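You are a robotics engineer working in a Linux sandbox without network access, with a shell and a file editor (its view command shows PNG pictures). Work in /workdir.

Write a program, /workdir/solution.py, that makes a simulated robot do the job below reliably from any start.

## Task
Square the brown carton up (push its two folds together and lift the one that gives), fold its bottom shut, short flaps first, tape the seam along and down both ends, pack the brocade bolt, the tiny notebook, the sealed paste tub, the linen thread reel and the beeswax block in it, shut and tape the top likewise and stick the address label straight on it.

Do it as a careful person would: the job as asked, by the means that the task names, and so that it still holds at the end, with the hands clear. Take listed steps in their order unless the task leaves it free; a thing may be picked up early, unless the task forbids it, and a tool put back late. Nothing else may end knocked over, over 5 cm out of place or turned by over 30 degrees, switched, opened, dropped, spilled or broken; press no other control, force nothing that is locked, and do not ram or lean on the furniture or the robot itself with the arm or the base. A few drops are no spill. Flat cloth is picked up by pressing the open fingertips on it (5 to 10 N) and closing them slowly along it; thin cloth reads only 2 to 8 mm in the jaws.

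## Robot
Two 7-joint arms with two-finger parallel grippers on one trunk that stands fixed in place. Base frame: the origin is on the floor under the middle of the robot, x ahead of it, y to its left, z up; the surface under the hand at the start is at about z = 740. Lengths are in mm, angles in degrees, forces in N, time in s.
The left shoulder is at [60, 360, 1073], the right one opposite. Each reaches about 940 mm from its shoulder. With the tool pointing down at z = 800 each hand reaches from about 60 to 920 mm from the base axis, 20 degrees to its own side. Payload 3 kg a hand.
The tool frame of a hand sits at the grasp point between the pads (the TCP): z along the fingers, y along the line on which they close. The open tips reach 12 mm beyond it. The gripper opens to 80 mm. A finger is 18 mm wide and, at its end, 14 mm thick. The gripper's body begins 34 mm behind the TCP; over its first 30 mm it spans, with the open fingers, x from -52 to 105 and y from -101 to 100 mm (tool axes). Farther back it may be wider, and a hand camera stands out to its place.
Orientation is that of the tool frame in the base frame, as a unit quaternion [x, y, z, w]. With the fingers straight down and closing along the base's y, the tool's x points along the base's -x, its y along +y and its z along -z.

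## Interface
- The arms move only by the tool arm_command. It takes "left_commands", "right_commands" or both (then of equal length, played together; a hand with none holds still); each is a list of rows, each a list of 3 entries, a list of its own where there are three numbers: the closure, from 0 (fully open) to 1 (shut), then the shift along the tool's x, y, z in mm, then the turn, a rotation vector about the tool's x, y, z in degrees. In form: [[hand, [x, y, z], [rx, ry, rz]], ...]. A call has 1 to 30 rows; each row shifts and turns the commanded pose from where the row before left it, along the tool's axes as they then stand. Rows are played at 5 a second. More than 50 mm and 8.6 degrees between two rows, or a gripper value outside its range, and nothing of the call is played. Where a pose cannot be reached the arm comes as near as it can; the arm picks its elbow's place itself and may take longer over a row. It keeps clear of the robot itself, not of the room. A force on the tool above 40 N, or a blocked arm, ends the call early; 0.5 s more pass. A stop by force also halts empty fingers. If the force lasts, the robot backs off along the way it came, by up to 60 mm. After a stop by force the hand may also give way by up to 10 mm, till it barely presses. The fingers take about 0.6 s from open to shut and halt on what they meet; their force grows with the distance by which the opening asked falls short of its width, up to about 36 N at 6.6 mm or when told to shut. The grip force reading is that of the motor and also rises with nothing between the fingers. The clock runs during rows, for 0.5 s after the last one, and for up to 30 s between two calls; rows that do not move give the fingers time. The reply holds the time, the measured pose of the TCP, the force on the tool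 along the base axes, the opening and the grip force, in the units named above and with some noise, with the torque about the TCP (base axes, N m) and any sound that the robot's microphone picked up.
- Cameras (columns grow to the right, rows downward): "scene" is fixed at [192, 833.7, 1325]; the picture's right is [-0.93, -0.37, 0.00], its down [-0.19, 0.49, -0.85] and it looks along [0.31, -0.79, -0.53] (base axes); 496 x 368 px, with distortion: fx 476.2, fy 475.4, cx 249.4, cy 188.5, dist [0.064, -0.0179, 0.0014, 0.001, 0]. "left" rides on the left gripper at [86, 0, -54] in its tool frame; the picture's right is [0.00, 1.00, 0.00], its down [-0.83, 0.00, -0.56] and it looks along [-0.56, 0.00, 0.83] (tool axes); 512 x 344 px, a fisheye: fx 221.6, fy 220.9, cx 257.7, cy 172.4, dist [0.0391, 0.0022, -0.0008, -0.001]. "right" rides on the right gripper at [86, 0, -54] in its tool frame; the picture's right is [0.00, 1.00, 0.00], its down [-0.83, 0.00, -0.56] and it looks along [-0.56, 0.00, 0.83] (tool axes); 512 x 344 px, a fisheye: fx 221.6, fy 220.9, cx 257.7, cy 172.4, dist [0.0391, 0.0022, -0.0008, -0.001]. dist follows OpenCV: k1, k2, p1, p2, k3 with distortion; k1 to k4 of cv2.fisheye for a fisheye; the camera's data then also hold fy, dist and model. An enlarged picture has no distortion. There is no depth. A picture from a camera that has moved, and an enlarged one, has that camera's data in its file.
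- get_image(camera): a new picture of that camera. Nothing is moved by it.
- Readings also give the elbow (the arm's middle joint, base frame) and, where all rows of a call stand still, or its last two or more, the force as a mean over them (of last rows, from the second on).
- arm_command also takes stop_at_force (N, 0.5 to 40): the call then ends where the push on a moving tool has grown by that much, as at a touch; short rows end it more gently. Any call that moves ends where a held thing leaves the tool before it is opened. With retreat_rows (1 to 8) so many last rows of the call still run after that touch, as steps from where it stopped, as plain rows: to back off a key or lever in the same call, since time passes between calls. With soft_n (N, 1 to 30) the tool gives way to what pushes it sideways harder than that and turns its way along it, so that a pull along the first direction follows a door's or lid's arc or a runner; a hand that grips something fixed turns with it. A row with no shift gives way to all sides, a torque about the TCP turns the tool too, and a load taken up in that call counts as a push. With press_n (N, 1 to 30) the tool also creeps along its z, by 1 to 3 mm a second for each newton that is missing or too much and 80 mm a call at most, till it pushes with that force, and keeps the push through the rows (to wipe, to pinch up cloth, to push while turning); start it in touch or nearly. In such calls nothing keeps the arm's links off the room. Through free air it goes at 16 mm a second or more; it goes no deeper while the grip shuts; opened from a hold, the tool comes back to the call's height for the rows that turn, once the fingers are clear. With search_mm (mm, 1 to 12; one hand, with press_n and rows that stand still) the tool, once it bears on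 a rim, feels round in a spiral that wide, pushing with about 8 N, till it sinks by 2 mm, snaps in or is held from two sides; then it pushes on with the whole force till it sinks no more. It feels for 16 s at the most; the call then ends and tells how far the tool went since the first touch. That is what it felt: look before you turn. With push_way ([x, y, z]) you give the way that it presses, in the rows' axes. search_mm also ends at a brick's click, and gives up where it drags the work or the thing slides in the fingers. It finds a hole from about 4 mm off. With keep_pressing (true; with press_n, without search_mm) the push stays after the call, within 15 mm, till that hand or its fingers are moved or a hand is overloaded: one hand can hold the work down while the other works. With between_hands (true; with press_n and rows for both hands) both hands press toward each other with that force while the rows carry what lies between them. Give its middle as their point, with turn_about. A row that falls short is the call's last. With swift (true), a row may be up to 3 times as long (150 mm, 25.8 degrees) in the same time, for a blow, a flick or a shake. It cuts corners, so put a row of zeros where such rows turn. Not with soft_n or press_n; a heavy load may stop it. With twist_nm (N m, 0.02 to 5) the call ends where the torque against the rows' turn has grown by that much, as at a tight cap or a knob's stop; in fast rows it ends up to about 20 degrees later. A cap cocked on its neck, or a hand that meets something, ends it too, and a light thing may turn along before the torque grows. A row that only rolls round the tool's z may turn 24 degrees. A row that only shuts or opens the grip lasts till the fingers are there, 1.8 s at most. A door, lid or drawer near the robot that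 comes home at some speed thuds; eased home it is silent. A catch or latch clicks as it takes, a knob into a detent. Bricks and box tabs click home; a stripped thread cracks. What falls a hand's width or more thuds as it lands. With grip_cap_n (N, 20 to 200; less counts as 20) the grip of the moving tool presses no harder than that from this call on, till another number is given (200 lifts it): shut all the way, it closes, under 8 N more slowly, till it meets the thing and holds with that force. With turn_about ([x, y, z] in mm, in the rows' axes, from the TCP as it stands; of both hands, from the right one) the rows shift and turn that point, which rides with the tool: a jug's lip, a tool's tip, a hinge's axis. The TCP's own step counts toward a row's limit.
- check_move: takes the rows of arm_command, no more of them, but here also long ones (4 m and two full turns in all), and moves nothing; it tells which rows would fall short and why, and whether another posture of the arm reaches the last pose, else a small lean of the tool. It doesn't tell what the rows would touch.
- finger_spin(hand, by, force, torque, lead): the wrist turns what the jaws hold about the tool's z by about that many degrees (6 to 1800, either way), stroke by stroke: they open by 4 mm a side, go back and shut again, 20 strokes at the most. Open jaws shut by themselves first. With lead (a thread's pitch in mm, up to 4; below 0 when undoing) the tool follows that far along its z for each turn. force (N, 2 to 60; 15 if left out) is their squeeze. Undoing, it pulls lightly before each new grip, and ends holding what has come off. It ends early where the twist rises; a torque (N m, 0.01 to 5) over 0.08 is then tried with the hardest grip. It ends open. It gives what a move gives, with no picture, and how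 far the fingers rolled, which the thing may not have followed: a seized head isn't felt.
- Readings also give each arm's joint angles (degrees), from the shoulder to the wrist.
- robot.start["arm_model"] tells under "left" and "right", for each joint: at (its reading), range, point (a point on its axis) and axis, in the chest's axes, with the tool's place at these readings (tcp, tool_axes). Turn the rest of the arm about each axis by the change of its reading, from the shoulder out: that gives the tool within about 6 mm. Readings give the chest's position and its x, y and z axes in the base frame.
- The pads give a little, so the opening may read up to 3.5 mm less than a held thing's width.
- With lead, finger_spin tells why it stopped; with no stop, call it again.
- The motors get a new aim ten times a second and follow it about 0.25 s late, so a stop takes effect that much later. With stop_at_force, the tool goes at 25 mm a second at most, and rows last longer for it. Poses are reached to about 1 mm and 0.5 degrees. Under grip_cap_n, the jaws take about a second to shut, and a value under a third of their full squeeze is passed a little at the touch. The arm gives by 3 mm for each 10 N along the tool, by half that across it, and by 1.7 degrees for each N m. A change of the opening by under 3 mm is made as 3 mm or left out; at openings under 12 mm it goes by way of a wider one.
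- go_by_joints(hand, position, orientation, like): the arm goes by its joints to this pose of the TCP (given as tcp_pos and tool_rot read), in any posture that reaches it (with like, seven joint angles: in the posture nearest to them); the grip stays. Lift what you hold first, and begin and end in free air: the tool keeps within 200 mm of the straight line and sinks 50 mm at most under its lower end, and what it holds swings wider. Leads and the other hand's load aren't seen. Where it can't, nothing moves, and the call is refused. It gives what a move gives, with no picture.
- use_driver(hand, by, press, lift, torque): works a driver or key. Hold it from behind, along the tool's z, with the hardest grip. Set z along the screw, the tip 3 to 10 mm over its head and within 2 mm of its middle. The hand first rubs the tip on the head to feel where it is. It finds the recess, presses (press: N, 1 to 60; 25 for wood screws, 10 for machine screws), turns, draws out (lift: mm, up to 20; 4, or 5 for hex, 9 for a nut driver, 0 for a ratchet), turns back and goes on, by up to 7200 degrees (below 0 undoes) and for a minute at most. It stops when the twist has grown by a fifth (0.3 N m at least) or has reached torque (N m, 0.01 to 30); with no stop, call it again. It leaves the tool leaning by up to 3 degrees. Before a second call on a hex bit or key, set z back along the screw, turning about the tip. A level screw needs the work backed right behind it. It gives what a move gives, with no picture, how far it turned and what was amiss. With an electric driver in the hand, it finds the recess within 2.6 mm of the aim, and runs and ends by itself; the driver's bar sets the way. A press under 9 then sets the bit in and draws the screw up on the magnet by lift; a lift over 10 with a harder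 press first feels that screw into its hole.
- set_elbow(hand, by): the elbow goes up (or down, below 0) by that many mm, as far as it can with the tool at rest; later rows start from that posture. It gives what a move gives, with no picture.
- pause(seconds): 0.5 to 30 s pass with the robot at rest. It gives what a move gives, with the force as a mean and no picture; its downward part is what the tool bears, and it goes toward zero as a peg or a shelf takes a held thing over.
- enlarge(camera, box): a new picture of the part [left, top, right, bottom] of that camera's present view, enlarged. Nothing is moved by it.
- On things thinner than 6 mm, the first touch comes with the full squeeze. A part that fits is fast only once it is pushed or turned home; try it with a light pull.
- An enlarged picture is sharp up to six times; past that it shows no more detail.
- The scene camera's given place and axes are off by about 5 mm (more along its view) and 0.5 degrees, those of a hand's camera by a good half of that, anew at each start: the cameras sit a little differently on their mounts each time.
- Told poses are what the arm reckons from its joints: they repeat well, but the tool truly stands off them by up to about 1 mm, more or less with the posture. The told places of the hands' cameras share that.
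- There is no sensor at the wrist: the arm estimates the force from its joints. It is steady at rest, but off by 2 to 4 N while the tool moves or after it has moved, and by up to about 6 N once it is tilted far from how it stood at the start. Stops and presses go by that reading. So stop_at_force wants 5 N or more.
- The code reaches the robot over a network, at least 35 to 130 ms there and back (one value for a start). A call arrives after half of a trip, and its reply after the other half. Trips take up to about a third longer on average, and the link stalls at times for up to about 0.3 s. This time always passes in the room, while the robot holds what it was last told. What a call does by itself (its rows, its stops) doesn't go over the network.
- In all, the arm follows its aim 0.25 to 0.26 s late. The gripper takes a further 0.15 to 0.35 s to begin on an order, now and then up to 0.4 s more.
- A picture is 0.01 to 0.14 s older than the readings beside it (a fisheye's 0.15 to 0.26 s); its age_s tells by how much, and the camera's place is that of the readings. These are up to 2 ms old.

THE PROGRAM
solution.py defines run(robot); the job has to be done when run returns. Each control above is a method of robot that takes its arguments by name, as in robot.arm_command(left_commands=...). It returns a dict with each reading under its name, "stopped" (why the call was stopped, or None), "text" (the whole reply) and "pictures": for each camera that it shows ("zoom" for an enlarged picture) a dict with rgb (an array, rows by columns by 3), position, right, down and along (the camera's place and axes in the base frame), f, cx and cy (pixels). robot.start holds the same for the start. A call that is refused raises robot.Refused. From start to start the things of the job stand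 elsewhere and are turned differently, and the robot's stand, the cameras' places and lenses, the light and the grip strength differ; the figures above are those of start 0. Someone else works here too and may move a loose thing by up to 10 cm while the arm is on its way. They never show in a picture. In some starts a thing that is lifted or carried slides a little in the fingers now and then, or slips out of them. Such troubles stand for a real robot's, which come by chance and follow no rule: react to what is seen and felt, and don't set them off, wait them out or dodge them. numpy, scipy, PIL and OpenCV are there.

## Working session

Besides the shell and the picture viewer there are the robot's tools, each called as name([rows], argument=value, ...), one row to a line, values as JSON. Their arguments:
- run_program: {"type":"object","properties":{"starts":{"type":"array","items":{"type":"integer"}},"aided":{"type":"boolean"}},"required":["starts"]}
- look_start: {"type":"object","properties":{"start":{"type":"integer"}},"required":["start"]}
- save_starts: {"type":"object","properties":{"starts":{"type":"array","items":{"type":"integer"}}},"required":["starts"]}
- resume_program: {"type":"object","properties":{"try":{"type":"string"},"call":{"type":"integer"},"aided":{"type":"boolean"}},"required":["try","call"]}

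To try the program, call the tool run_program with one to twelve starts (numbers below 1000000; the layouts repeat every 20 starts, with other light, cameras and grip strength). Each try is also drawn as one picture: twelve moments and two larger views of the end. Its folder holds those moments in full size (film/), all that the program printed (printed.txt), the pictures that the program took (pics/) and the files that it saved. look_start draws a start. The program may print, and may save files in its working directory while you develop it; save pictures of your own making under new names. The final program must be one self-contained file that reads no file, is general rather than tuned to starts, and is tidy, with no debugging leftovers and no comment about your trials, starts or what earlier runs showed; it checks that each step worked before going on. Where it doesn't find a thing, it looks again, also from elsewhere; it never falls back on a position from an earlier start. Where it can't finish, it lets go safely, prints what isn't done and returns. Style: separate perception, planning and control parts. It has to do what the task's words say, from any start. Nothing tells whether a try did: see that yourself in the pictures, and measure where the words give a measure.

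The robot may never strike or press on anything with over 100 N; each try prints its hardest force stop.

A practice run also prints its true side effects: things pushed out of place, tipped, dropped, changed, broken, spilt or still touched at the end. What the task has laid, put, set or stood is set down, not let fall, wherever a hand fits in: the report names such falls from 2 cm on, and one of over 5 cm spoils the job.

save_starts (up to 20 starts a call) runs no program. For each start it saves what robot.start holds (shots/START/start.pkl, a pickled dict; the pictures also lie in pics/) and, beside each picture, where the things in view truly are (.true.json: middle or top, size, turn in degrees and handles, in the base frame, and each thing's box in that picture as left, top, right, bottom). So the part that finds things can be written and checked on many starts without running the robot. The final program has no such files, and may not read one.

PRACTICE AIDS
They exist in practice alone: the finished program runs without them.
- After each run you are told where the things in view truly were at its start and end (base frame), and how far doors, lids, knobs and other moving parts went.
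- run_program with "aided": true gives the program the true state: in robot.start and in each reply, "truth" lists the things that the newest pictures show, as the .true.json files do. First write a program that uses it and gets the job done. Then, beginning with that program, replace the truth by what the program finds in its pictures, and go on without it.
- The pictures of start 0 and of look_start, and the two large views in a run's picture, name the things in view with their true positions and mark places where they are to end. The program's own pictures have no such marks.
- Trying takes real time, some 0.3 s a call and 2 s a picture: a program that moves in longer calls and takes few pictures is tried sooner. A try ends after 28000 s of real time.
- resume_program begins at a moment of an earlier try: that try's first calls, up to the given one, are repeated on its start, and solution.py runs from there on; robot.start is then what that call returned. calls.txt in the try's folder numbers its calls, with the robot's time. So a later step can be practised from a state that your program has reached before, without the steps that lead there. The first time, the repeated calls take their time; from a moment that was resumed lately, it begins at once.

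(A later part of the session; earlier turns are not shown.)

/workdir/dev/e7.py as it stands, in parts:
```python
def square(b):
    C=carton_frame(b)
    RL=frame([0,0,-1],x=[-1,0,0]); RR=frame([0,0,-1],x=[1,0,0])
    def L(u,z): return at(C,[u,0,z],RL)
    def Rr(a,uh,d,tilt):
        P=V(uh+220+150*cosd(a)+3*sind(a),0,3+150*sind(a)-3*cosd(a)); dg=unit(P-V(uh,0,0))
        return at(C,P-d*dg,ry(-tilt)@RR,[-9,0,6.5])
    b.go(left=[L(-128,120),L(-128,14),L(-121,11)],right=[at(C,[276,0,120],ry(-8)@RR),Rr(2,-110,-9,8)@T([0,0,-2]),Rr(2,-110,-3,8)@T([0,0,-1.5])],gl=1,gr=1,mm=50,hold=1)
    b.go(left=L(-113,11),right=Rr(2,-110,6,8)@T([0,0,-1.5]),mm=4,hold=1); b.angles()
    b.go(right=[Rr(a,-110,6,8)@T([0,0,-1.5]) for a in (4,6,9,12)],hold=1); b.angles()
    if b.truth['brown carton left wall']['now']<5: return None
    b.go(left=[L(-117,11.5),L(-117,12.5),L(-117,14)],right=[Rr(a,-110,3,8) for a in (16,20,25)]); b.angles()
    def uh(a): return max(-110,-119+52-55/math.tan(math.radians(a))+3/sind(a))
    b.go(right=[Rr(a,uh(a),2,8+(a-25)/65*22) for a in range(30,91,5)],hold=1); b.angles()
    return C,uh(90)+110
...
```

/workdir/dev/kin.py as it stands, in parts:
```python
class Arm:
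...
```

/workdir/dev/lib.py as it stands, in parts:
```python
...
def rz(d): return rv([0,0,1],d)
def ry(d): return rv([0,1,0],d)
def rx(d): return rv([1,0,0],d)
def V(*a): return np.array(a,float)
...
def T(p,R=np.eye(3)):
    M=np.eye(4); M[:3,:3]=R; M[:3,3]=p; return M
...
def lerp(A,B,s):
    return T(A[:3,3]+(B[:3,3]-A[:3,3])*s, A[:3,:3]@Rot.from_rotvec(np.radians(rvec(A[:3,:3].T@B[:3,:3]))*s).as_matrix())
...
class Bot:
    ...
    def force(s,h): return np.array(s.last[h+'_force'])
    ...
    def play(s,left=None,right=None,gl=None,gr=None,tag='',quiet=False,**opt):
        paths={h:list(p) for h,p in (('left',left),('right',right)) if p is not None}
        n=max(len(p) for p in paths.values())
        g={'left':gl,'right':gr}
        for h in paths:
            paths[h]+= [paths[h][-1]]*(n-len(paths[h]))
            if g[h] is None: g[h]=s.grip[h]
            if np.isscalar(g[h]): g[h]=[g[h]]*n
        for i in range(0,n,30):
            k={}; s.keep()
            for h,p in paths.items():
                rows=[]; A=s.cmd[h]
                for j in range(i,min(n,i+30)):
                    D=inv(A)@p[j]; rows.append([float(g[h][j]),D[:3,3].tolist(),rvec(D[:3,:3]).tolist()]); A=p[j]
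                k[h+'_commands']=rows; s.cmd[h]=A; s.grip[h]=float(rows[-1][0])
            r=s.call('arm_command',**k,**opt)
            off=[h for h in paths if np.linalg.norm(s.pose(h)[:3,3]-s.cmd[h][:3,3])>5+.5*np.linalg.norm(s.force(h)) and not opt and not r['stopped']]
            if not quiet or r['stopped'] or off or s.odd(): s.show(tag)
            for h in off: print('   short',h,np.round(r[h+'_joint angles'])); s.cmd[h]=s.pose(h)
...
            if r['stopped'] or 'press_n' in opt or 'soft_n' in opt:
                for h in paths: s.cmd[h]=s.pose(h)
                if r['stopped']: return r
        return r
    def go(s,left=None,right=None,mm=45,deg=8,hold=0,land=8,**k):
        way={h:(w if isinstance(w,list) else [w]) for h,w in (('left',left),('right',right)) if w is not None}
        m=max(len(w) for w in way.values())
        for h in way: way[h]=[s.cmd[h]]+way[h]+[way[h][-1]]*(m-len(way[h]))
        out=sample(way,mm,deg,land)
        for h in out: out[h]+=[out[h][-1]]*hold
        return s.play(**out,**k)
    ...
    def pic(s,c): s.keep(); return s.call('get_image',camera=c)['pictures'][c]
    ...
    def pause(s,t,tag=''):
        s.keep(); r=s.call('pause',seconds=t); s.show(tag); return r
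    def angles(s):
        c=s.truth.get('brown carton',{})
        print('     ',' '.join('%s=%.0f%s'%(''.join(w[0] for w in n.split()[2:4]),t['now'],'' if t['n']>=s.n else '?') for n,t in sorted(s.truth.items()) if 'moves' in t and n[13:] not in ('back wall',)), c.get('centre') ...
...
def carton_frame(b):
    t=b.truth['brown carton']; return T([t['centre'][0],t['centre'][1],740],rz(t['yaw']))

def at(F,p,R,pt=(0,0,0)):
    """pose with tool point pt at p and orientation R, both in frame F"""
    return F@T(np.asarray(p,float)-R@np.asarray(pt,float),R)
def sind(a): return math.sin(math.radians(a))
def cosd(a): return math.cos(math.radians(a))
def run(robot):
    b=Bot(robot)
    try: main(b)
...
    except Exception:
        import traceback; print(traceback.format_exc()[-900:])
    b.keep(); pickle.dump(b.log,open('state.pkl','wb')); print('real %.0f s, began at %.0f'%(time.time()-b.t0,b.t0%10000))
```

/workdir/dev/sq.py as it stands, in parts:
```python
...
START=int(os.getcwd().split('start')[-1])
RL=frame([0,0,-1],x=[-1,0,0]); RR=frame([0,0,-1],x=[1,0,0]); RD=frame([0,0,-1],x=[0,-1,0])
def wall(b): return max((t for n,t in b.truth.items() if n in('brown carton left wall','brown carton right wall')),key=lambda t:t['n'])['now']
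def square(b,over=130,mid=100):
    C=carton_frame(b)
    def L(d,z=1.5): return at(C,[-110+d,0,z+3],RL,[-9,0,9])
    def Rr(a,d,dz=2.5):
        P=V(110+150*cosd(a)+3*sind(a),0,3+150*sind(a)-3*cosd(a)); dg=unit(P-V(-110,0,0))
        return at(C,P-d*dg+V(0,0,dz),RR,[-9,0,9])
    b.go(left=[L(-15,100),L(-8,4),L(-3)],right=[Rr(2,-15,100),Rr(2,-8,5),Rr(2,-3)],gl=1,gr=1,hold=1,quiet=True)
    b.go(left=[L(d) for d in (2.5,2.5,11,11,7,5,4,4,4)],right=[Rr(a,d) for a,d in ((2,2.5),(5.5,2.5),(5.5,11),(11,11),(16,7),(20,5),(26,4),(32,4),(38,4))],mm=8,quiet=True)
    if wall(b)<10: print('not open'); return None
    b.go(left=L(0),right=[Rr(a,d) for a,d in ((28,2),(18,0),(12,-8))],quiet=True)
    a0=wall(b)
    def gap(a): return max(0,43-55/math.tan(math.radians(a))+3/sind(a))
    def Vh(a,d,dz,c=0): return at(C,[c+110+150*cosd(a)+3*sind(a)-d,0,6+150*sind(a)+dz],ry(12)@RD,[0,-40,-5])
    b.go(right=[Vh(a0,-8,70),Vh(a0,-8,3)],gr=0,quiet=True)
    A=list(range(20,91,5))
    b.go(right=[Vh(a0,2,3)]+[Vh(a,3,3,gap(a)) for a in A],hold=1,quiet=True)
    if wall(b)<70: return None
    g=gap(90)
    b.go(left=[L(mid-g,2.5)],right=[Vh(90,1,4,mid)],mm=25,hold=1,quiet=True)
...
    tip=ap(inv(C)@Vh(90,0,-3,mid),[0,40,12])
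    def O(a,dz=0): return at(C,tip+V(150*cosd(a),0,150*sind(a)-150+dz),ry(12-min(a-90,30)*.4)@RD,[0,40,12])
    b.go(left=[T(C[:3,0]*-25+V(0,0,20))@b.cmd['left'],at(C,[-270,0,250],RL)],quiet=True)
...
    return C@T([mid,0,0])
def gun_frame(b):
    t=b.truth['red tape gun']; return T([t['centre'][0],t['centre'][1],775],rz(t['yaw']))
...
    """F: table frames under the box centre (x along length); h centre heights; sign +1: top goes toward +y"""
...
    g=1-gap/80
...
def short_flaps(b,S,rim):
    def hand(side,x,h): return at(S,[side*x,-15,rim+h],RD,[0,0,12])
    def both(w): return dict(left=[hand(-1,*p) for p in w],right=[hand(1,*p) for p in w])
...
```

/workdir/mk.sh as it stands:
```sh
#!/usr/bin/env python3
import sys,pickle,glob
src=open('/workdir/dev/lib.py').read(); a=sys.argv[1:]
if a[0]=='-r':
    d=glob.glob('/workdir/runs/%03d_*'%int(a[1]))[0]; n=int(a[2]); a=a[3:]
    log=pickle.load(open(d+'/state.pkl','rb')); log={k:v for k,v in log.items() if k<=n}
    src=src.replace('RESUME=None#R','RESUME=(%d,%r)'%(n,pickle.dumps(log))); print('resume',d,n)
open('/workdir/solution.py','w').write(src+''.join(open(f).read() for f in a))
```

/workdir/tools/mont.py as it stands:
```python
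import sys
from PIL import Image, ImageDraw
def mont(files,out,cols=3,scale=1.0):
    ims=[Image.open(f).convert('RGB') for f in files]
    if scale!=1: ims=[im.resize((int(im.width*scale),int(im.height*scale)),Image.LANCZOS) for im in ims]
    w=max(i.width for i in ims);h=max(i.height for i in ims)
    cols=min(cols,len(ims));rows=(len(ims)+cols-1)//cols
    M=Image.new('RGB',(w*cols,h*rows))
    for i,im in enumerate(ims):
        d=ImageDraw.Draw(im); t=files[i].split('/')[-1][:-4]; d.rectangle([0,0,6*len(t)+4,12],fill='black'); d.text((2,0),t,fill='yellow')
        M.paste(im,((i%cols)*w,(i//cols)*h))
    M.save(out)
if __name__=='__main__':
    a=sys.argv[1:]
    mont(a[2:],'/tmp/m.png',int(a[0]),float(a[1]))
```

run_program(starts=[8,28], aided=true)

```text
start 8: the program ran to its end; ended at 28 s after 12 calls; force stops 1, the hardest at 40 N; side effects: kit carton back is still touched; picture: runs/017_start8/film.png
truly, at the start (base frame, mm): brown carton middle [559.0, 103.0, 742.0], turned -85.0 degrees; brocade bolt middle [663.0, 420.0, 758.0], turned -89.0 degrees; brown carton inside top [514.0, 99.0, 818.0], turned -85.0 degrees; tiny notebook middle [707.0, 324.0, 755.0], turned -95.0 degrees; sealed paste tub middle [602.0, 326.0, 765.0], turned -91.0 degrees; linen thread reel middle [496.0, 323.0, 765.0], turned -91.0 degrees; beeswax block middle [523.0, 418.0, 756.0], turned -83.0 degrees; address label middle [614.0, -414.0, 821.0], turned -95.0 degrees; brown carton back bottom flap middle [482.0, -54.0, 751.0], turned to 0.0 degrees (shut 90.0, open 0.0); brown carton right bottom flap middle [489.0, -89.0, 744.0], turned to -0.0 degrees (shut 90.0, open 0.0); brown carton back wall middle [571.0, -47.0, 751.0],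 turned to 178.0 degrees (shut 90.0, open 0.0); goods board middle [597.0, 376.0, 743.0], turned -91.0 degrees; brown carton front bottom flap middle [470.0, 96.0, 742.0], turned to 0.0 degrees (shut 90.0, open 0.0); brown carton back top flap middle [659.0, -40.0, 751.0], turned to 0.0 degrees (shut 90.0, open 0.0); brown carton left bottom flap middle [471.0, 131.0, 748.0], turned to 0.0 degrees (shut 90.0, open 0.0); brown carton left wall middle [556.0, 138.0, 748.0], turned to 2.0 degrees (shut 90.0, open 0.0)
truly, at the end (base frame, mm): brown carton middle [568.0, -30.0, 742.0], turned -85.0 degrees; brocade bolt middle [663.0, 420.0, 758.0], turned -89.0 degrees; brown carton inside top [524.0, -34.0, 818.0], turned -85.0 degrees; tiny notebook middle [707.0, 324.0, 755.0], turned -95.0 degrees; sealed paste tub middle [602.0, 326.0, 765.0], turned -91.0 degrees; linen thread reel middle [496.0, 323.0, 765.0], turned -91.0 degrees; beeswax block middle [523.0, 418.0, 756.0], turned -83.0 degrees; address label middle [614.0, -414.0, 821.0], turned -95.0 degrees; brown carton back wall middle [559.0, 75.0, 851.0], turned to 45.0 degrees (shut 90.0, open 0.0); brown carton right wall middle [574.0, -88.0, 798.0], turned to 135.0 degrees (shut 90.0, open 0.0); brown carton back top flap middle [647.0, 83.0, 851.0], turned to 0.0 degrees (shut 90.0, open 0.0); brown carton back bottom flap middle [470.0, 67.0, 851.0], turned to 0.0 degrees (shut 90.0, open 0.0); brown carton right top flap middle [658.0, -81.0, 798.0], turned to -0.0 degrees (shut 90.0, open 0.0); brown carton right bottom flap middle [489.0, -96.0, 798.0], turned to -0.0 degrees (shut 90.0, open 0.0); brown carton left wall middle [554.0, 133.0, 795.0], turned to 135.0 degrees (shut 90.0, open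 0.0); brown carton front top flap middle [657.0, -22.0, 742.0], turned to 0.0 degrees (shut 90.0, open 0.0)
truly, parts that move: brown carton back bottom flap turns from 90 (shut) to 0 (open) degrees: 0 at the start, 0 to 0 on the way, 0 at the end; brown carton right bottom flap turns from 90 (shut) to 0 (open) degrees: -0 at the start, -0 to -0 on the way, -0 at the end; brown carton back wall turns from 90 (shut) to 0 (open) degrees: 178 at the start, 45 to 178 on the way, 45 at the end; brown carton front bottom flap turns from 90 (shut) to 0 (open) degrees: 0 at the start, 0 to 0 on the way, 0 at the end; brown carton back top flap turns from 90 (shut) to 0 (open) degrees: 0 at the start, 0 to 0 on the way, 0 at the end; brown carton left bottom flap turns from 90 (shut) to 0 (open) degrees: 0 at the start, 0 to 0 on the way, 0 at the end; brown carton left wall turns from 90 (shut) to 0 (open) degrees: 2 at the start, 2 to 135 on the way, 135 at the end; brown carton left top flap turns from 90 (shut) to 0 (open) degrees: 0 at the start, 0 to 0 on the way, 0 at the end
#6  t=19 |L e(1 2 1) F(-1 7 4) o0 |R e(1 -2 0) F(1 -5 1) o80
      bb=0 bt=0 fb=0? ft=0? lb=0 lt=0 lw=92 rb=-0 [562.0, 57.0, 742.0] -85.0 0
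#7  t=21 |L e(-0 2 -1) F(-0 4 1) o0 |R e(-0 -2 -0) F(-1 -2 -1) o80
      bb=0 bt=0 fb=0? ft=0 lb=0 lt=0 lw=92 rb=-0 [569.0, -32.0, 742.0] -85.0 0
#8  t=22 |L e(-0 2 -1) F(0 4 1) o0 |R e(1 -1 4) F(-0 -3 6) o80
      bb=0 bt=0 fb=0? ft=0 lb=0 lt=0 lw=92 rb=-0 [569.0, -32.0, 742.0] -85.0 0
#10  t=27 |L e(-0 0 -0) F(1 0 1) o0 |R e(-0 0 0) F(1 -1 2) o80
      bb=0 bt=0 fb=0 ft=0 lb=0? lt=0? lw=132 rb=-0 rw=132 [569.0, -30.0, 742.0] -85.0 0
#12  t=28 |L e(-0 0 -0) F(1 0 1) o0 |R e(2 -33 47) F(-0 1 2) o80 STOP:stopped in row 2 (right hand): the force on the tool passed its limit at 40 N (the readings are from after the stop); the commanded pose is now the measured one
   short right [ 41.  29.  -6. 111.   4.  40.  27.]
Traceback (most recent call last):
  File "solution.py", line 157, in run
    try: main(b)
         ~~~~^^^
  File "solution.py", line 218, in main
    F=square(b,over=170 if START<20 else 175)
  File "solution.py", line 189, in square
    b.go(right=[O(a) for a in range(a0,a1+1,5)],hold=1); b.pic('scene'); b.angles()
    ~~~~^^^^^^^^^^^^^^^^^^^^^^^^^^^^^^^^^^^^^^^^^^^^^^^
  File "solution.py", line 115, in go
    return s.play(**out,**k)
           ~~~~~~^^^^^^^^^^^
  File "solution.py", line 104, in play
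    if off and s.strict: raise RuntimeError('short')
                         ^^^^^^^^^^^^^^^^^^^^^^^^^^^
RuntimeError: short

real 53 s, began at 2592

start 28: the program ran to its end; ended at 28 s after 12 calls; force stops 1, the hardest at 53 N; side effects: kit carton back is still touched; picture: runs/017_start28/film.png
truly, at the start (base frame, mm): brown carton middle [559.0, 103.0, 742.0], turned -85.0 degrees; brocade bolt middle [663.0, 420.0, 758.0], turned -89.0 degrees; brown carton inside top [514.0, 99.0, 818.0], turned -85.0 degrees; tiny notebook middle [707.0, 324.0, 755.0], turned -95.0 degrees; sealed paste tub middle [602.0, 326.0, 765.0], turned -91.0 degrees; linen thread reel middle [496.0, 323.0, 765.0], turned -91.0 degrees; beeswax block middle [523.0, 418.0, 756.0], turned -83.0 degrees; address label middle [614.0, -414.0, 821.0], turned -95.0 degrees; brown carton right top flap middle [658.0, -75.0, 744.0], turned to -0.0 degrees (shut 90.0, open 0.0); red tape gun middle [637.0, -262.0, 775.0], turned -5.0 degrees; brown carton back top flap middle [659.0, -40.0, 751.0], turned to 0.0 degrees (shut 90.0, open 0.0); brown carton right wall middle [573.0, -82.0, 744.0], turned to 2.0 degrees (shut 90.0, open 0.0); brown carton back wall middle [571.0, -47.0, 751.0], turned to 178.0 degrees (shut 90.0, open 0.0); brown carton right bottom flap middle [489.0, -89.0, 744.0], turned to -0.0 degrees (shut 90.0, open 0.0); brown carton back bottom flap middle [482.0, -54.0, 751.0], turned to 0.0 degrees (shut 90.0, open 0.0); goods board middle [597.0, 376.0, 743.0], turned -91.0 degrees
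truly, at the end (base frame, mm): brown carton middle [573.0, -11.0, 742.0], turned -85.0 degrees; brocade bolt middle [663.0, 420.0, 758.0], turned -89.0 degrees; brown carton inside top [528.0, -15.0, 818.0], turned -85.0 degrees; tiny notebook middle [707.0, 324.0, 755.0], turned -95.0 degrees; sealed paste tub middle [602.0, 326.0, 765.0], turned -91.0 degrees; linen thread reel middle [496.0, 323.0, 765.0], turned -91.0 degrees; beeswax block middle [523.0, 418.0, 756.0], turned -83.0 degrees; address label middle [614.0, -414.0, 821.0], turned -95.0 degrees; brown carton back wall middle [563.0, 94.0, 851.0], turned to 45.0 degrees (shut 90.0, open 0.0); brown carton right wall middle [578.0, -69.0, 798.0], turned to 135.0 degrees (shut 90.0, open 0.0); brown carton back top flap middle [652.0, 102.0, 851.0], turned to 0.0 degrees (shut 90.0, open 0.0); brown carton back bottom flap middle [475.0, 86.0, 851.0], turned to 0.0 degrees (shut 90.0, open 0.0); brown carton right top flap middle [662.0, -62.0, 798.0], turned to -0.0 degrees (shut 90.0, open 0.0); brown carton right bottom flap middle [493.0, -77.0, 798.0], turned to -0.0 degrees (shut 90.0, open 0.0); brown carton left wall middle [558.0, 152.0, 795.0], turned to 135.0 degrees (shut 90.0, open 0.0); brown carton front top flap middle [661.0, -4.0, 742.0], turned to 0.0 degrees (shut 90.0, open 0.0)
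truly, parts that move: brown carton right top flap turns from 90 (shut) to 0 (open) degrees: -0 at the start, -0 to -0 on the way, -0 at the end; brown carton back top flap turns from 90 (shut) to 0 (open) degrees: 0 at the start, 0 to 0 on the way, 0 at the end; brown carton right wall turns from 90 (shut) to 0 (open) degrees: 2 at the start, 2 to 135 on the way, 135 at the end; brown carton back wall turns from 90 (shut) to 0 (open) degrees: 178 at the start, 45 to 178 on the way, 45 at the end; brown carton right bottom flap turns from 90 (shut) to 0 (open) degrees: -0 at the start, -0 to -0 on the way, -0 at the end; brown carton back bottom flap turns from 90 (shut) to 0 (open) degrees: 0 at the start, 0 to 0 on the way, 0 at the end; brown carton left wall turns from 90 (shut) to 0 (open) degrees: 2 at the start, 2 to 135 on the way, 135 at the end; brown carton left bottom flap turns from 90 (shut) to 0 (open) degrees: 0 at the start, 0 to 0 on the way, 0 at the end
#6  t=19 |L e(1 2 2) F(0 6 4) o0 |R e(1 -2 0) F(2 -7 1) o80
      bb=0 bt=0 lb=0 lt=0 lw=92 rb=-0? rt=-0 rw=92 [562.0, 56.0, 742.0] -86.0 0
#7  t=20 |L e(1 2 0) F(-1 4 -1) o0 |R e(0 -1 0) F(0 -4 0) o80
      bb=0 bt=0 lb=0 lt=0 lw=92 rb=-0? rt=-0 rw=92 [570.0, -31.0, 742.0] -86.0 0
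#8  t=22 |L e(1 1 0) F(-1 5 -0) o0 |R e(1 -1 4) F(-1 -4 7) o80
      bb=0 bt=0 lb=0 lt=0 lw=92 rb=-0? rt=-0 rw=92 [570.0, -31.0, 742.0] -86.0 0
#10  t=27 |L e(-0 -0 0) F(0 0 -1) o0 |R e(0 1 0) F(0 -1 2) o80
      bb=0 bt=0 fb=0? ft=0 lb=0? lt=0? lw=132 rb=-0 rt=-0 rw=132 [569.0, -30.0, 742.0] -86.0 0
#12  t=28 |L e(-0 0 0) F(-0 1 0) o0 |R e(7 -15 45) F(-1 -0 6) o80 STOP:stopped in row 4 (right hand): the force on the tool passed its limit at 53 N (the readings are from after the stop); the commanded pose is now the measured one
   short right [ 32.  30.   5. 109.  -2.  39.  32.]
Traceback (most recent call last):
  File "solution.py", line 157, in run
    try: main(b)
         ~~~~^^^
  File "solution.py", line 218, in main
    F=square(b,over=170 if START<20 else 175)
  File "solution.py", line 189, in square
    b.go(right=[O(a) for a in range(a0,a1+1,5)],hold=1); b.pic('scene'); b.angles()
    ~~~~^^^^^^^^^^^^^^^^^^^^^^^^^^^^^^^^^^^^^^^^^^^^^^^
  File "solution.py", line 115, in go
    return s.play(**out,**k)
           ~~~~~~^^^^^^^^^^^
  File "solution.py", line 104, in play
    if off and s.strict: raise RuntimeError('short')
                         ^^^^^^^^^^^^^^^^^^^^^^^^^^^
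RuntimeError: short

real 51 s, began at 2595
```

```bash
cd /workdir
python3 - <<'E'
s=open('dev/sq.py').read()
s=s.replace("over=170,mid=133","over=130,mid=100")
s=s.replace("""    for a0,a1 in ((95,130),(135,155),(160,over)):
        b.go(right=[O(a) for a in range(a0,a1+1,5)],hold=1); b.pic('scene'); b.angles()
    b.go(right=[O(a) for a in range(over-5,94,-5)]+[O(95,30)],hold=2); b.pic('scene'); b.angles()
""","""    b.go(right=[O(a) for a in range(95,over+1,5)],hold=1,quiet=True)
    if START>20: b.pause(10)
    b.go(right=[O(a) for a in range(over-5,89,-5)]+[T(C[:3,0]*90+V(0,0,10))@O(90),T(C[:3,0]*130+V(0,0,60))@O(90)],hold=2,mm=25,quiet=True); b.pic('scene'); b.angles()
""")
s=s.replace("hold=1); b.angles()\n    if wall(b)<70","hold=1,quiet=True)\n    if wall(b)<70").replace("mm=25,hold=1); b.angles()\n    b.go(left=[L(mid-g,2.5)],right=[Vh(90,0,-3,mid)],hold=1); b.angles()","mm=25,hold=1,quiet=True)\n    b.go(right=[Vh(90,0,-3,mid)],hold=1,quiet=True)")
i=s.index("def roll(")
s=s[:i]+'''def roll(b,F0,h0,F1,h1,sign,lift,a0=90,off=(-8,14),gap=50,tilt=55,sq=4.5):
    """F: table frames under the box centre (x along length); h centre heights; sign +1: top goes toward +y"""
    def B(s,dz=0): return lerp(F0,F1,s)@T([0,0,h0+(h1-h0)*s+dz],rx(-sign*90*s))
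    def hand(k,side,d,up=0,a=90):
        R=rx(45*sign)@ry(tilt*side)@(RR if side>0 else RL)
        hh=h0+off[1]+side*(gap/2+7)*.707
        return T([0,0,up])@at(k,[side*(113/sind(a)-d)+hh*cosd(a),sign*off[0],off[1]+hh*(sind(a)-1)],R,[-7.5,0,10.5])
    def both(ks): return dict(left=[hand(k[0],-1,*k[1:]) for k in ks],right=[hand(k[0],1,*k[1:]) for k in ks])
    g=1-gap/80
    b.go(**both([(B(0),-45,110,a0),(B(0),-15,0,a0)]),gl=g,gr=g,hold=1,quiet=True)
    b.go(**both([(B(0),0,0,a) for a in np.linspace(a0,90,4)]+[(B(0),sq,0)]),mm=10,hold=2); b.pic('scene'); b.angles()
    b.go(**both([(B(0,lift*.6),sq),(B(.3,lift),sq),(B(.7,lift*.6),sq),(B(1,20),sq)]),hold=1,mm=30,deg=7); b.pic('scene'); b.angles()
    b.go(**both([(B(1,0),sq)]),mm=20,hold=1)
    b.go(**both([(B(1),-15,0),(B(1),-40,20),(B(1),-70,150)]),quiet=True); b.pic('scene'); b.angles()
def short_flaps(b,S,rim):
    def hand(side,x,h): return at(S,[side*x,-15,rim+h],RD,[0,0,12])
    def both(w): return dict(left=[hand(-1,*p) for p in w],right=[hand(1,*p) for p in w])
    b.go(**both([(195,110),(185,52)]),gl=0,gr=0,hold=1,quiet=True)
    b.go(**both([(165,52),(135,48),(119,35)]),mm=12,hold=1); b.pic('scene'); b.angles()
    for h in (5,-5,-15,-25):
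        b.go(**both([(119,h)]),mm=12,hold=2); b.angles()
        if b.force('left')[2]>24: break
    b.go(**both([(119,110)]),mm=25,hold=1,quiet=True); b.pic('scene'); b.angles()
'''
open('dev/sq.py','w').write(s)
s=open('dev/lib.py').read()
s=s.replace("and not opt]","and not opt and not r['stopped']]").replace("            if off and s.strict: raise RuntimeError('short')\n","            if s.strict and (off or r['stopped'] and 'stop_at_force' not in opt): raise SystemExit\n")
s=s.replace("    except Exception:\n","    except SystemExit: pass\n    except Exception:\n")
open('dev/lib.py','w').write(s)
E
cat > dev/e12.py <<'E'
def main(b):
    b.pic('scene')
    F=square(b)
    if F is None or wall(b)<50: return
    F=carton_frame(b)
    S=T([F[0,3]-20,F[1,3]+30,740],rz(-90)); b.mem['S']=S
    roll(b,F,78,S,125.5,1,80,a0=wall(b))
    short_flaps(b,S,176)
E
./mk.sh dev/sq.py dev/e12.py; python3 -c "import ast;ast.parse(open('solution.py').read())"
```

```text
(no output)
```

run_program(starts=[8,28], aided=true)

```text
start 8: the program ran to its end; ended at 17 s after 6 calls; force stops 1, the hardest at 40 N; side effects: kit carton right is still touched; kit carton left is still touched; picture: runs/018_start8/film.png
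truly, at the start (base frame, mm): brown carton middle [559.0, 103.0, 742.0], turned -85.0 degrees; brocade bolt middle [663.0, 420.0, 758.0], turned -89.0 degrees; brown carton inside top [514.0, 99.0, 818.0], turned -85.0 degrees; tiny notebook middle [707.0, 324.0, 755.0], turned -95.0 degrees; sealed paste tub middle [602.0, 326.0, 765.0], turned -91.0 degrees; linen thread reel middle [496.0, 323.0, 765.0], turned -91.0 degrees; beeswax block middle [523.0, 418.0, 756.0], turned -83.0 degrees; address label middle [614.0, -414.0, 821.0], turned -95.0 degrees; brown carton back bottom flap middle [482.0, -54.0, 751.0], turned to 0.0 degrees (shut 90.0, open 0.0); brown carton right bottom flap middle [489.0, -89.0, 744.0], turned to -0.0 degrees (shut 90.0, open 0.0); brown carton back wall middle [571.0, -47.0, 751.0], turned to 178.0 degrees (shut 90.0, open 0.0); goods board middle [597.0, 376.0, 743.0], turned -91.0 degrees; brown carton front bottom flap middle [470.0, 96.0, 742.0], turned to 0.0 degrees (shut 90.0, open 0.0); brown carton back top flap middle [659.0, -40.0, 751.0], turned to 0.0 degrees (shut 90.0, open 0.0); brown carton left bottom flap middle [471.0, 131.0, 748.0], turned to 0.0 degrees (shut 90.0, open 0.0); brown carton left wall middle [556.0, 138.0, 748.0], turned to 2.0 degrees (shut 90.0, open 0.0)
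truly, at the end (base frame, mm): brown carton middle [557.0, 104.0, 743.0], turned -85.0 degrees; brocade bolt middle [663.0, 420.0, 758.0], turned -89.0 degrees; brown carton inside top [512.0, 101.0, 820.0], turned -85.0 degrees; tiny notebook middle [707.0, 324.0, 755.0], turned -95.0 degrees; sealed paste tub middle [602.0, 326.0, 765.0], turned -91.0 degrees; linen thread reel middle [496.0, 323.0, 765.0], turned -91.0 degrees; beeswax block middle [523.0, 418.0, 756.0], turned -83.0 degrees; address label middle [614.0, -414.0, 821.0], turned -95.0 degrees; brown carton right wall middle [571.0, -56.0, 801.0], turned to 48.1 degrees (shut 90.0, open 0.0); brown carton back wall middle [566.0, 6.0, 860.0], turned to 131.9 degrees (shut 90.0, open 0.0); brown carton left wall middle [552.0, 166.0, 801.0], turned to 48.1 degrees (shut 90.0, open 0.0); brown carton right bottom flap middle [486.0, -63.0, 801.0], turned to -0.0 degrees (shut 90.0, open 0.0); brown carton left top flap middle [636.0, 173.0, 801.0], turned to 0.0 degrees (shut 90.0, open 0.0); brown carton back top flap middle [654.0, 13.0, 860.0], turned to 0.0 degrees (shut 90.0, open 0.0); brown carton left bottom flap middle [467.0, 158.0, 801.0], turned to 0.0 degrees (shut 90.0, open 0.0); brown carton back bottom flap middle [477.0, -2.0, 860.0], turned to 0.0 degrees (shut 90.0, open 0.0)
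truly, parts that move: brown carton back bottom flap turns from 90 (shut) to 0 (open) degrees: 0 at the start, 0 to 0 on the way, 0 at the end; brown carton right bottom flap turns from 90 (shut) to 0 (open) degrees: -0 at the start, -0 to -0 on the way, -0 at the end; brown carton back wall turns from 90 (shut) to 0 (open) degrees: 178 at the start, 131.9 to 178 on the way, 131.9 at the end; brown carton front bottom flap turns from 90 (shut) to 0 (open) degrees: 0 at the start, 0 to 0 on the way, 0 at the end; brown carton back top flap turns from 90 (shut) to 0 (open) degrees: 0 at the start, 0 to 0 on the way, 0 at the end; brown carton left bottom flap turns from 90 (shut) to 0 (open) degrees: 0 at the start, 0 to 0 on the way, 0 at the end; brown carton left wall turns from 90 (shut) to 0 (open) degrees: 2 at the start, 2 to 48.1 on the way, 48.1 at the end; brown carton left top flap turns from 90 (shut) to 0 (open) degrees: 0 at the start, 0 to 0 on the way, 0 at the end
#6  t=17 |L e(-0 3 -1) F(0 3 2) o10 |R e(5 -56 -37) F(-2 -2 2) o80 STOP:stopped in row 11 (left hand): the force on the tool passed its limit at 40 N (the readings are from after the stop); the commanded pose is now the measured one
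real 37 s, began at 3367

start 28: the program ran to its end; ended at 72 s after 30 calls; force stops 0; side effects: none; picture: runs/018_start28/film.png
truly, at the start (base frame, mm): brown carton middle [559.0, 103.0, 742.0], turned -85.0 degrees; brocade bolt middle [663.0, 420.0, 758.0], turned -89.0 degrees; brown carton inside top [514.0, 99.0, 818.0], turned -85.0 degrees; tiny notebook middle [707.0, 324.0, 755.0], turned -95.0 degrees; sealed paste tub middle [602.0, 326.0, 765.0], turned -91.0 degrees; linen thread reel middle [496.0, 323.0, 765.0], turned -91.0 degrees; beeswax block middle [523.0, 418.0, 756.0], turned -83.0 degrees; address label middle [614.0, -414.0, 821.0], turned -95.0 degrees; brown carton right top flap middle [658.0, -75.0, 744.0], turned to -0.0 degrees (shut 90.0, open 0.0); red tape gun middle [637.0, -262.0, 775.0], turned -5.0 degrees; brown carton back top flap middle [659.0, -40.0, 751.0], turned to 0.0 degrees (shut 90.0, open 0.0); brown carton right wall middle [573.0, -82.0, 744.0], turned to 2.0 degrees (shut 90.0, open 0.0); brown carton back wall middle [571.0, -47.0, 751.0], turned to 178.0 degrees (shut 90.0, open 0.0); brown carton right bottom flap middle [489.0, -89.0, 744.0], turned to -0.0 degrees (shut 90.0, open 0.0); brown carton back bottom flap middle [482.0, -54.0, 751.0], turned to 0.0 degrees (shut 90.0, open 0.0); goods board middle [597.0, 376.0, 743.0], turned -91.0 degrees
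truly, at the end (base frame, mm): brown carton middle [408.0, 41.0, 742.0], turned -87.0 degrees; brocade bolt middle [663.0, 420.0, 758.0], turned -89.0 degrees; brown carton inside top [363.0, 39.0, 818.0], turned -87.0 degrees; tiny notebook middle [707.0, 324.0, 755.0], turned -95.0 degrees; sealed paste tub middle [602.0, 326.0, 765.0], turned -91.0 degrees; linen thread reel middle [496.0, 323.0, 765.0], turned -91.0 degrees; beeswax block middle [523.0, 418.0, 756.0], turned -83.0 degrees; address label middle [614.0, -414.0, 821.0], turned -95.0 degrees; brown carton back top flap middle [497.0, 32.0, 894.0], turned to 1.4 degrees (shut 90.0, open 0.0); brown carton back wall middle [408.0, 27.0, 895.0], turned to 95.6 degrees (shut 90.0, open 0.0); brown carton left top flap middle [487.0, 149.0, 818.0], turned to 1.4 degrees (shut 90.0, open 0.0); brown carton right top flap middle [499.0, -73.0, 818.0], turned to 0.5 degrees (shut 90.0, open 0.0); brown carton right wall middle [414.0, -78.0, 818.0], turned to 84.4 degrees (shut 90.0, open 0.0); brown carton left wall middle [402.0, 146.0, 819.0], turned to 84.4 degrees (shut 90.0, open 0.0); brown carton back bottom flap middle [320.0, 22.0, 895.0], turned to 0.1 degrees (shut 90.0, open 0.0); brown carton right bottom flap middle [329.0, -82.0, 818.0], turned to 0.0 degrees (shut 90.0, open 0.0)
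truly, parts that move: brown carton right top flap turns from 90 (shut) to 0 (open) degrees: -0 at the start, -0 to 0.5 on the way, 0.5 at the end; brown carton back top flap turns from 90 (shut) to 0 (open) degrees: 0 at the start, 0 to 4.7 on the way, 1.4 at the end; brown carton right wall turns from 90 (shut) to 0 (open) degrees: 2 at the start, 2 to 131.9 on the way, 84.4 at the end; brown carton back wall turns from 90 (shut) to 0 (open) degrees: 178 at the start, 48.1 to 178 on the way, 95.6 at the end; brown carton right bottom flap turns from 90 (shut) to 0 (open) degrees: -0 at the start, -0 to -0 on the way, 0 at the end; brown carton back bottom flap turns from 90 (shut) to 0 (open) degrees: 0 at the start, 0 to 0.1 on the way, 0.1 at the end; brown carton left wall turns from 90 (shut) to 0 (open) degrees: 2 at the start, 2 to 131.9 on the way, 84.4 at the end; brown carton left bottom flap turns from 90 (shut) to 0 (open) degrees: 0 at the start, 0 to 0 on the way, -0 at the end
#11  t=37 |L e(-0 -0 0) F(-0 -0 -0) o0 |R e(0 -0 1) F(0 -0 3) o80
      bb=0 bt=0 fb=0? ft=0? lb=0? lt=0? lw=132? rb=0 rt=0 rw=83 [566.0, 1.0, 742.0] -85.0 0
#15  t=49 |L e(0 7 -0) F(-0 15 1) o50 |R e(2 -8 1) F(4 -12 4) o50
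      bb=0? bt=0? fb=0? ft=0? lb=-0 lt=-0 lw=89 rb=-0 rt=-0 rw=89 [563.0, 1.0, 742.0] -84.0 0
#17  t=54 |L e(-0 -0 -0) F(3 1 0) o50 |R e(-0 0 -0) F(4 -1 0) o50
      bb=0? bt=0 fb=0? ft=1 lb=-0? lt=1 lw=84 rb=-0? rt=0 rw=84 [409.0, 40.0, 742.0] -87.0 0
#19  t=55 |L e(0 0 -0) F(3 0 -0) o50 |R e(-0 -0 -0) F(2 -1 -0) o50
      bb=0? bt=0 fb=0? ft=1? lb=-0? lt=1 lw=84 rb=-0? rt=0 rw=84 [408.0, 41.0, 742.0] -87.0 0
#23  t=64 |L e(0 -0 0) F(-0 1 0) o80 |R e(-0 0 -0) F(0 -1 1) o80
      bb=0 bt=0 fb=0? ft=1 lb=-0? lt=1 lw=84 rb=0? rt=0 rw=84 [408.0, 41.0, 742.0] -87.0 0
#25  t=66 |L e(0 -0 -0) F(-0 0 0) o80 |R e(-0 0 -0) F(-1 1 1) o80
      bb=0? bt=0 fb=0? ft=1 lb=-0? lt=1 lw=84 rb=0 rt=0 rw=84 [408.0, 41.0, 742.0] -87.0 0
#26  t=67 |L e(0 -1 0) F(-1 1 -1) o80 |R e(-0 -0 -0) F(1 -1 0) o80
      bb=0? bt=0 fb=0? ft=1 lb=-0? lt=1 lw=84 rb=0 rt=0 rw=84 [408.0, 41.0, 742.0] -87.0 0
#27  t=68 |L e(-1 0 0) F(-0 -0 -0) o80 |R e(-0 0 -0) F(1 -1 0) o80
      bb=0? bt=0 fb=0? ft=1 lb=-0? lt=1 lw=84 rb=0 rt=0 rw=84 [408.0, 41.0, 742.0] -87.0 0
#28  t=70 |L e(-1 -0 0) F(0 -0 2) o80 |R e(0 0 0) F(1 -1 2) o80
      bb=0? bt=5 fb=0? ft=1 lb=-0? lt=1 lw=84 rb=0 rt=0 rw=84 [408.0, 41.0, 742.0] -87.0 0
      bb=0 bt=1 fb=0? ft=1? lb=-0? lt=1 lw=84 rb=0 rt=0 rw=84 [408.0, 41.0, 742.0] -87.0 0
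real 139 s, began at 3367
```

View /workdir/runs/018_start28/film.png

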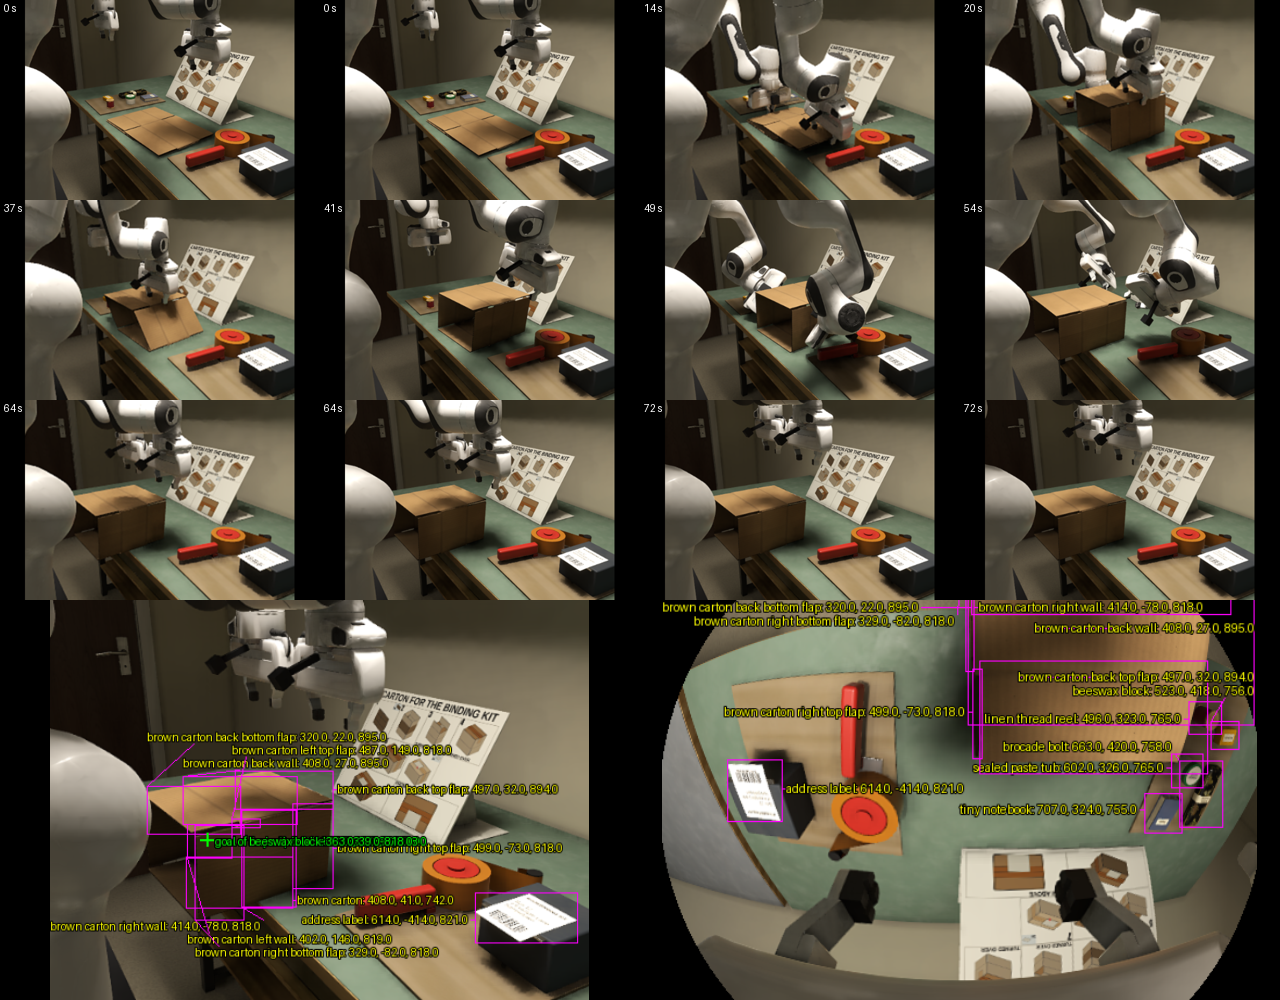

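View /workdir/runs/018_start8/film.png

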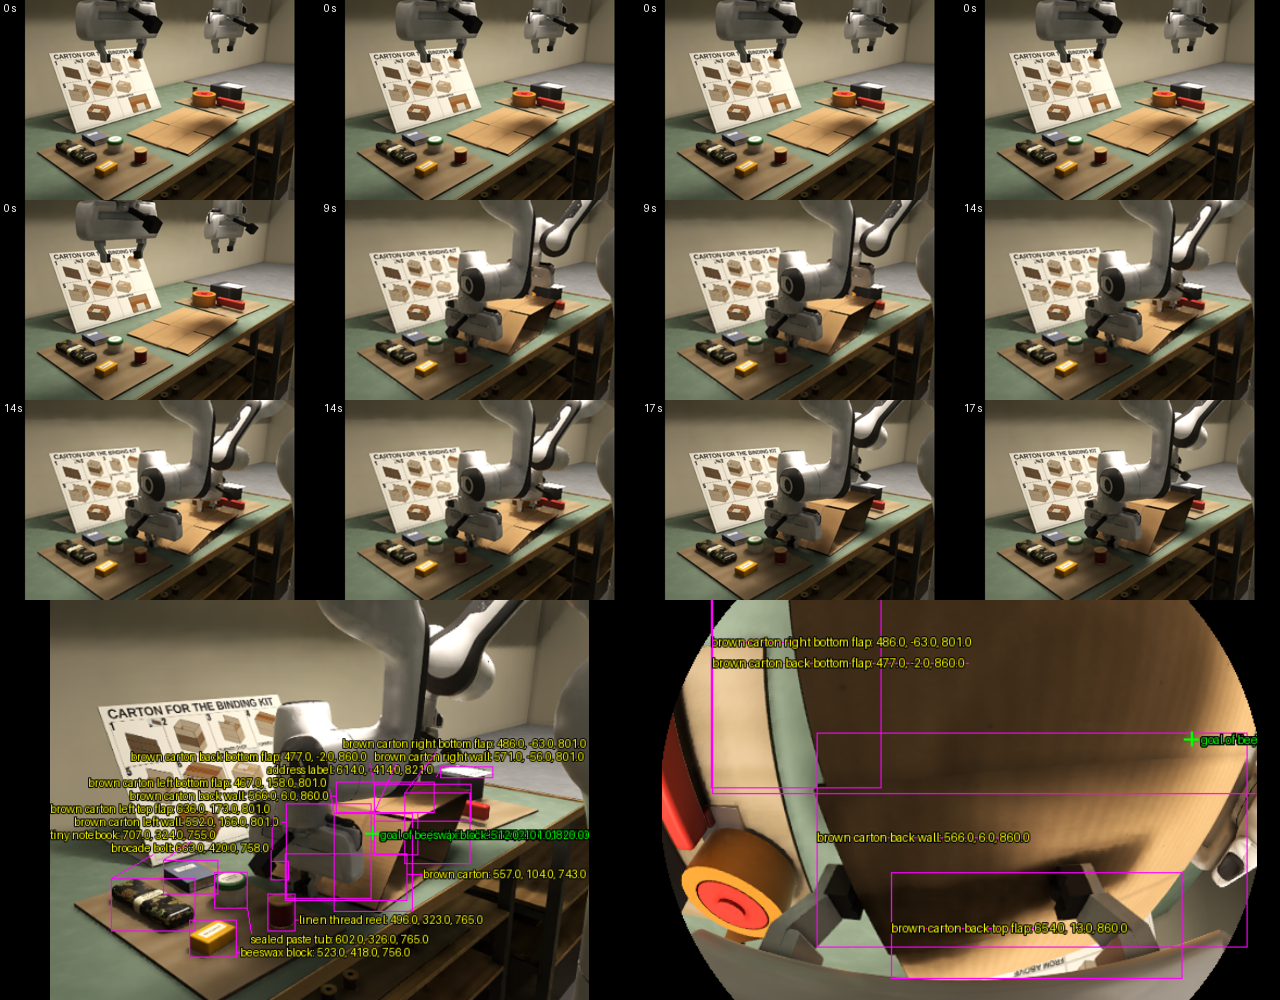

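```bash
cd /workdir; ls runs/018_start28/pics; cat runs/018_start28/calls.txt | tr '\n' ';'
```

```text
000_left.json
000_left.png
000_right.json
000_right.png
000_scene.json
000_scene.png
001_scene.json
001_scene.png
018_scene.json
018_scene.png
022_scene.json
022_scene.png
024_scene.json
024_scene.png
027_scene.json
027_scene.png
031_scene.json
031_scene.png
038_scene.json
038_scene.png
1 0.1 s get_image;2 4.6 s arm_command;3 8.8 s arm_command;4 10.4 s arm_command;5 14.3 s arm_command;6 18.7 s arm_command;7 20.3 s arm_command;8 21.3 s arm_command;9 24.1 s arm_command;10 26.6 s arm_command;11 37.2 s pause;12 41.4 s arm_command;13 41.4 s get_image;14 47.0 s arm_command;15 49.2 s arm_command;16 49.3 s get_image;17 53.6 s arm_command;18 53.7 s get_image;19 54.9 s arm_command;20 57.3 s arm_command;21 57.3 s get_image;22 61.5 s arm_command;23 63.9 s arm_command;24 64.0 s get_image;25 65.5 s arm_command;26 66.9 s arm_command;27 68.3 s arm_command;28 69.7 s arm_command;29 71.8 s arm_command;30 71.9 s get_image;
```

```bash
cd /workdir; python3 tools/mont.py 2 1.6 runs/018_start28/pics/02[24]_scene.png runs/018_start28/film/0[67]*.png; ls runs/018_start28/film
```

```text
00_0s.png
01_0s.png
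02_14s.png
03_20s.png
04_37s.png
05_41s.png
06_49s.png
07_54s.png
08_64s.png
09_64s.png
10_72s.png
11_72s.png
```

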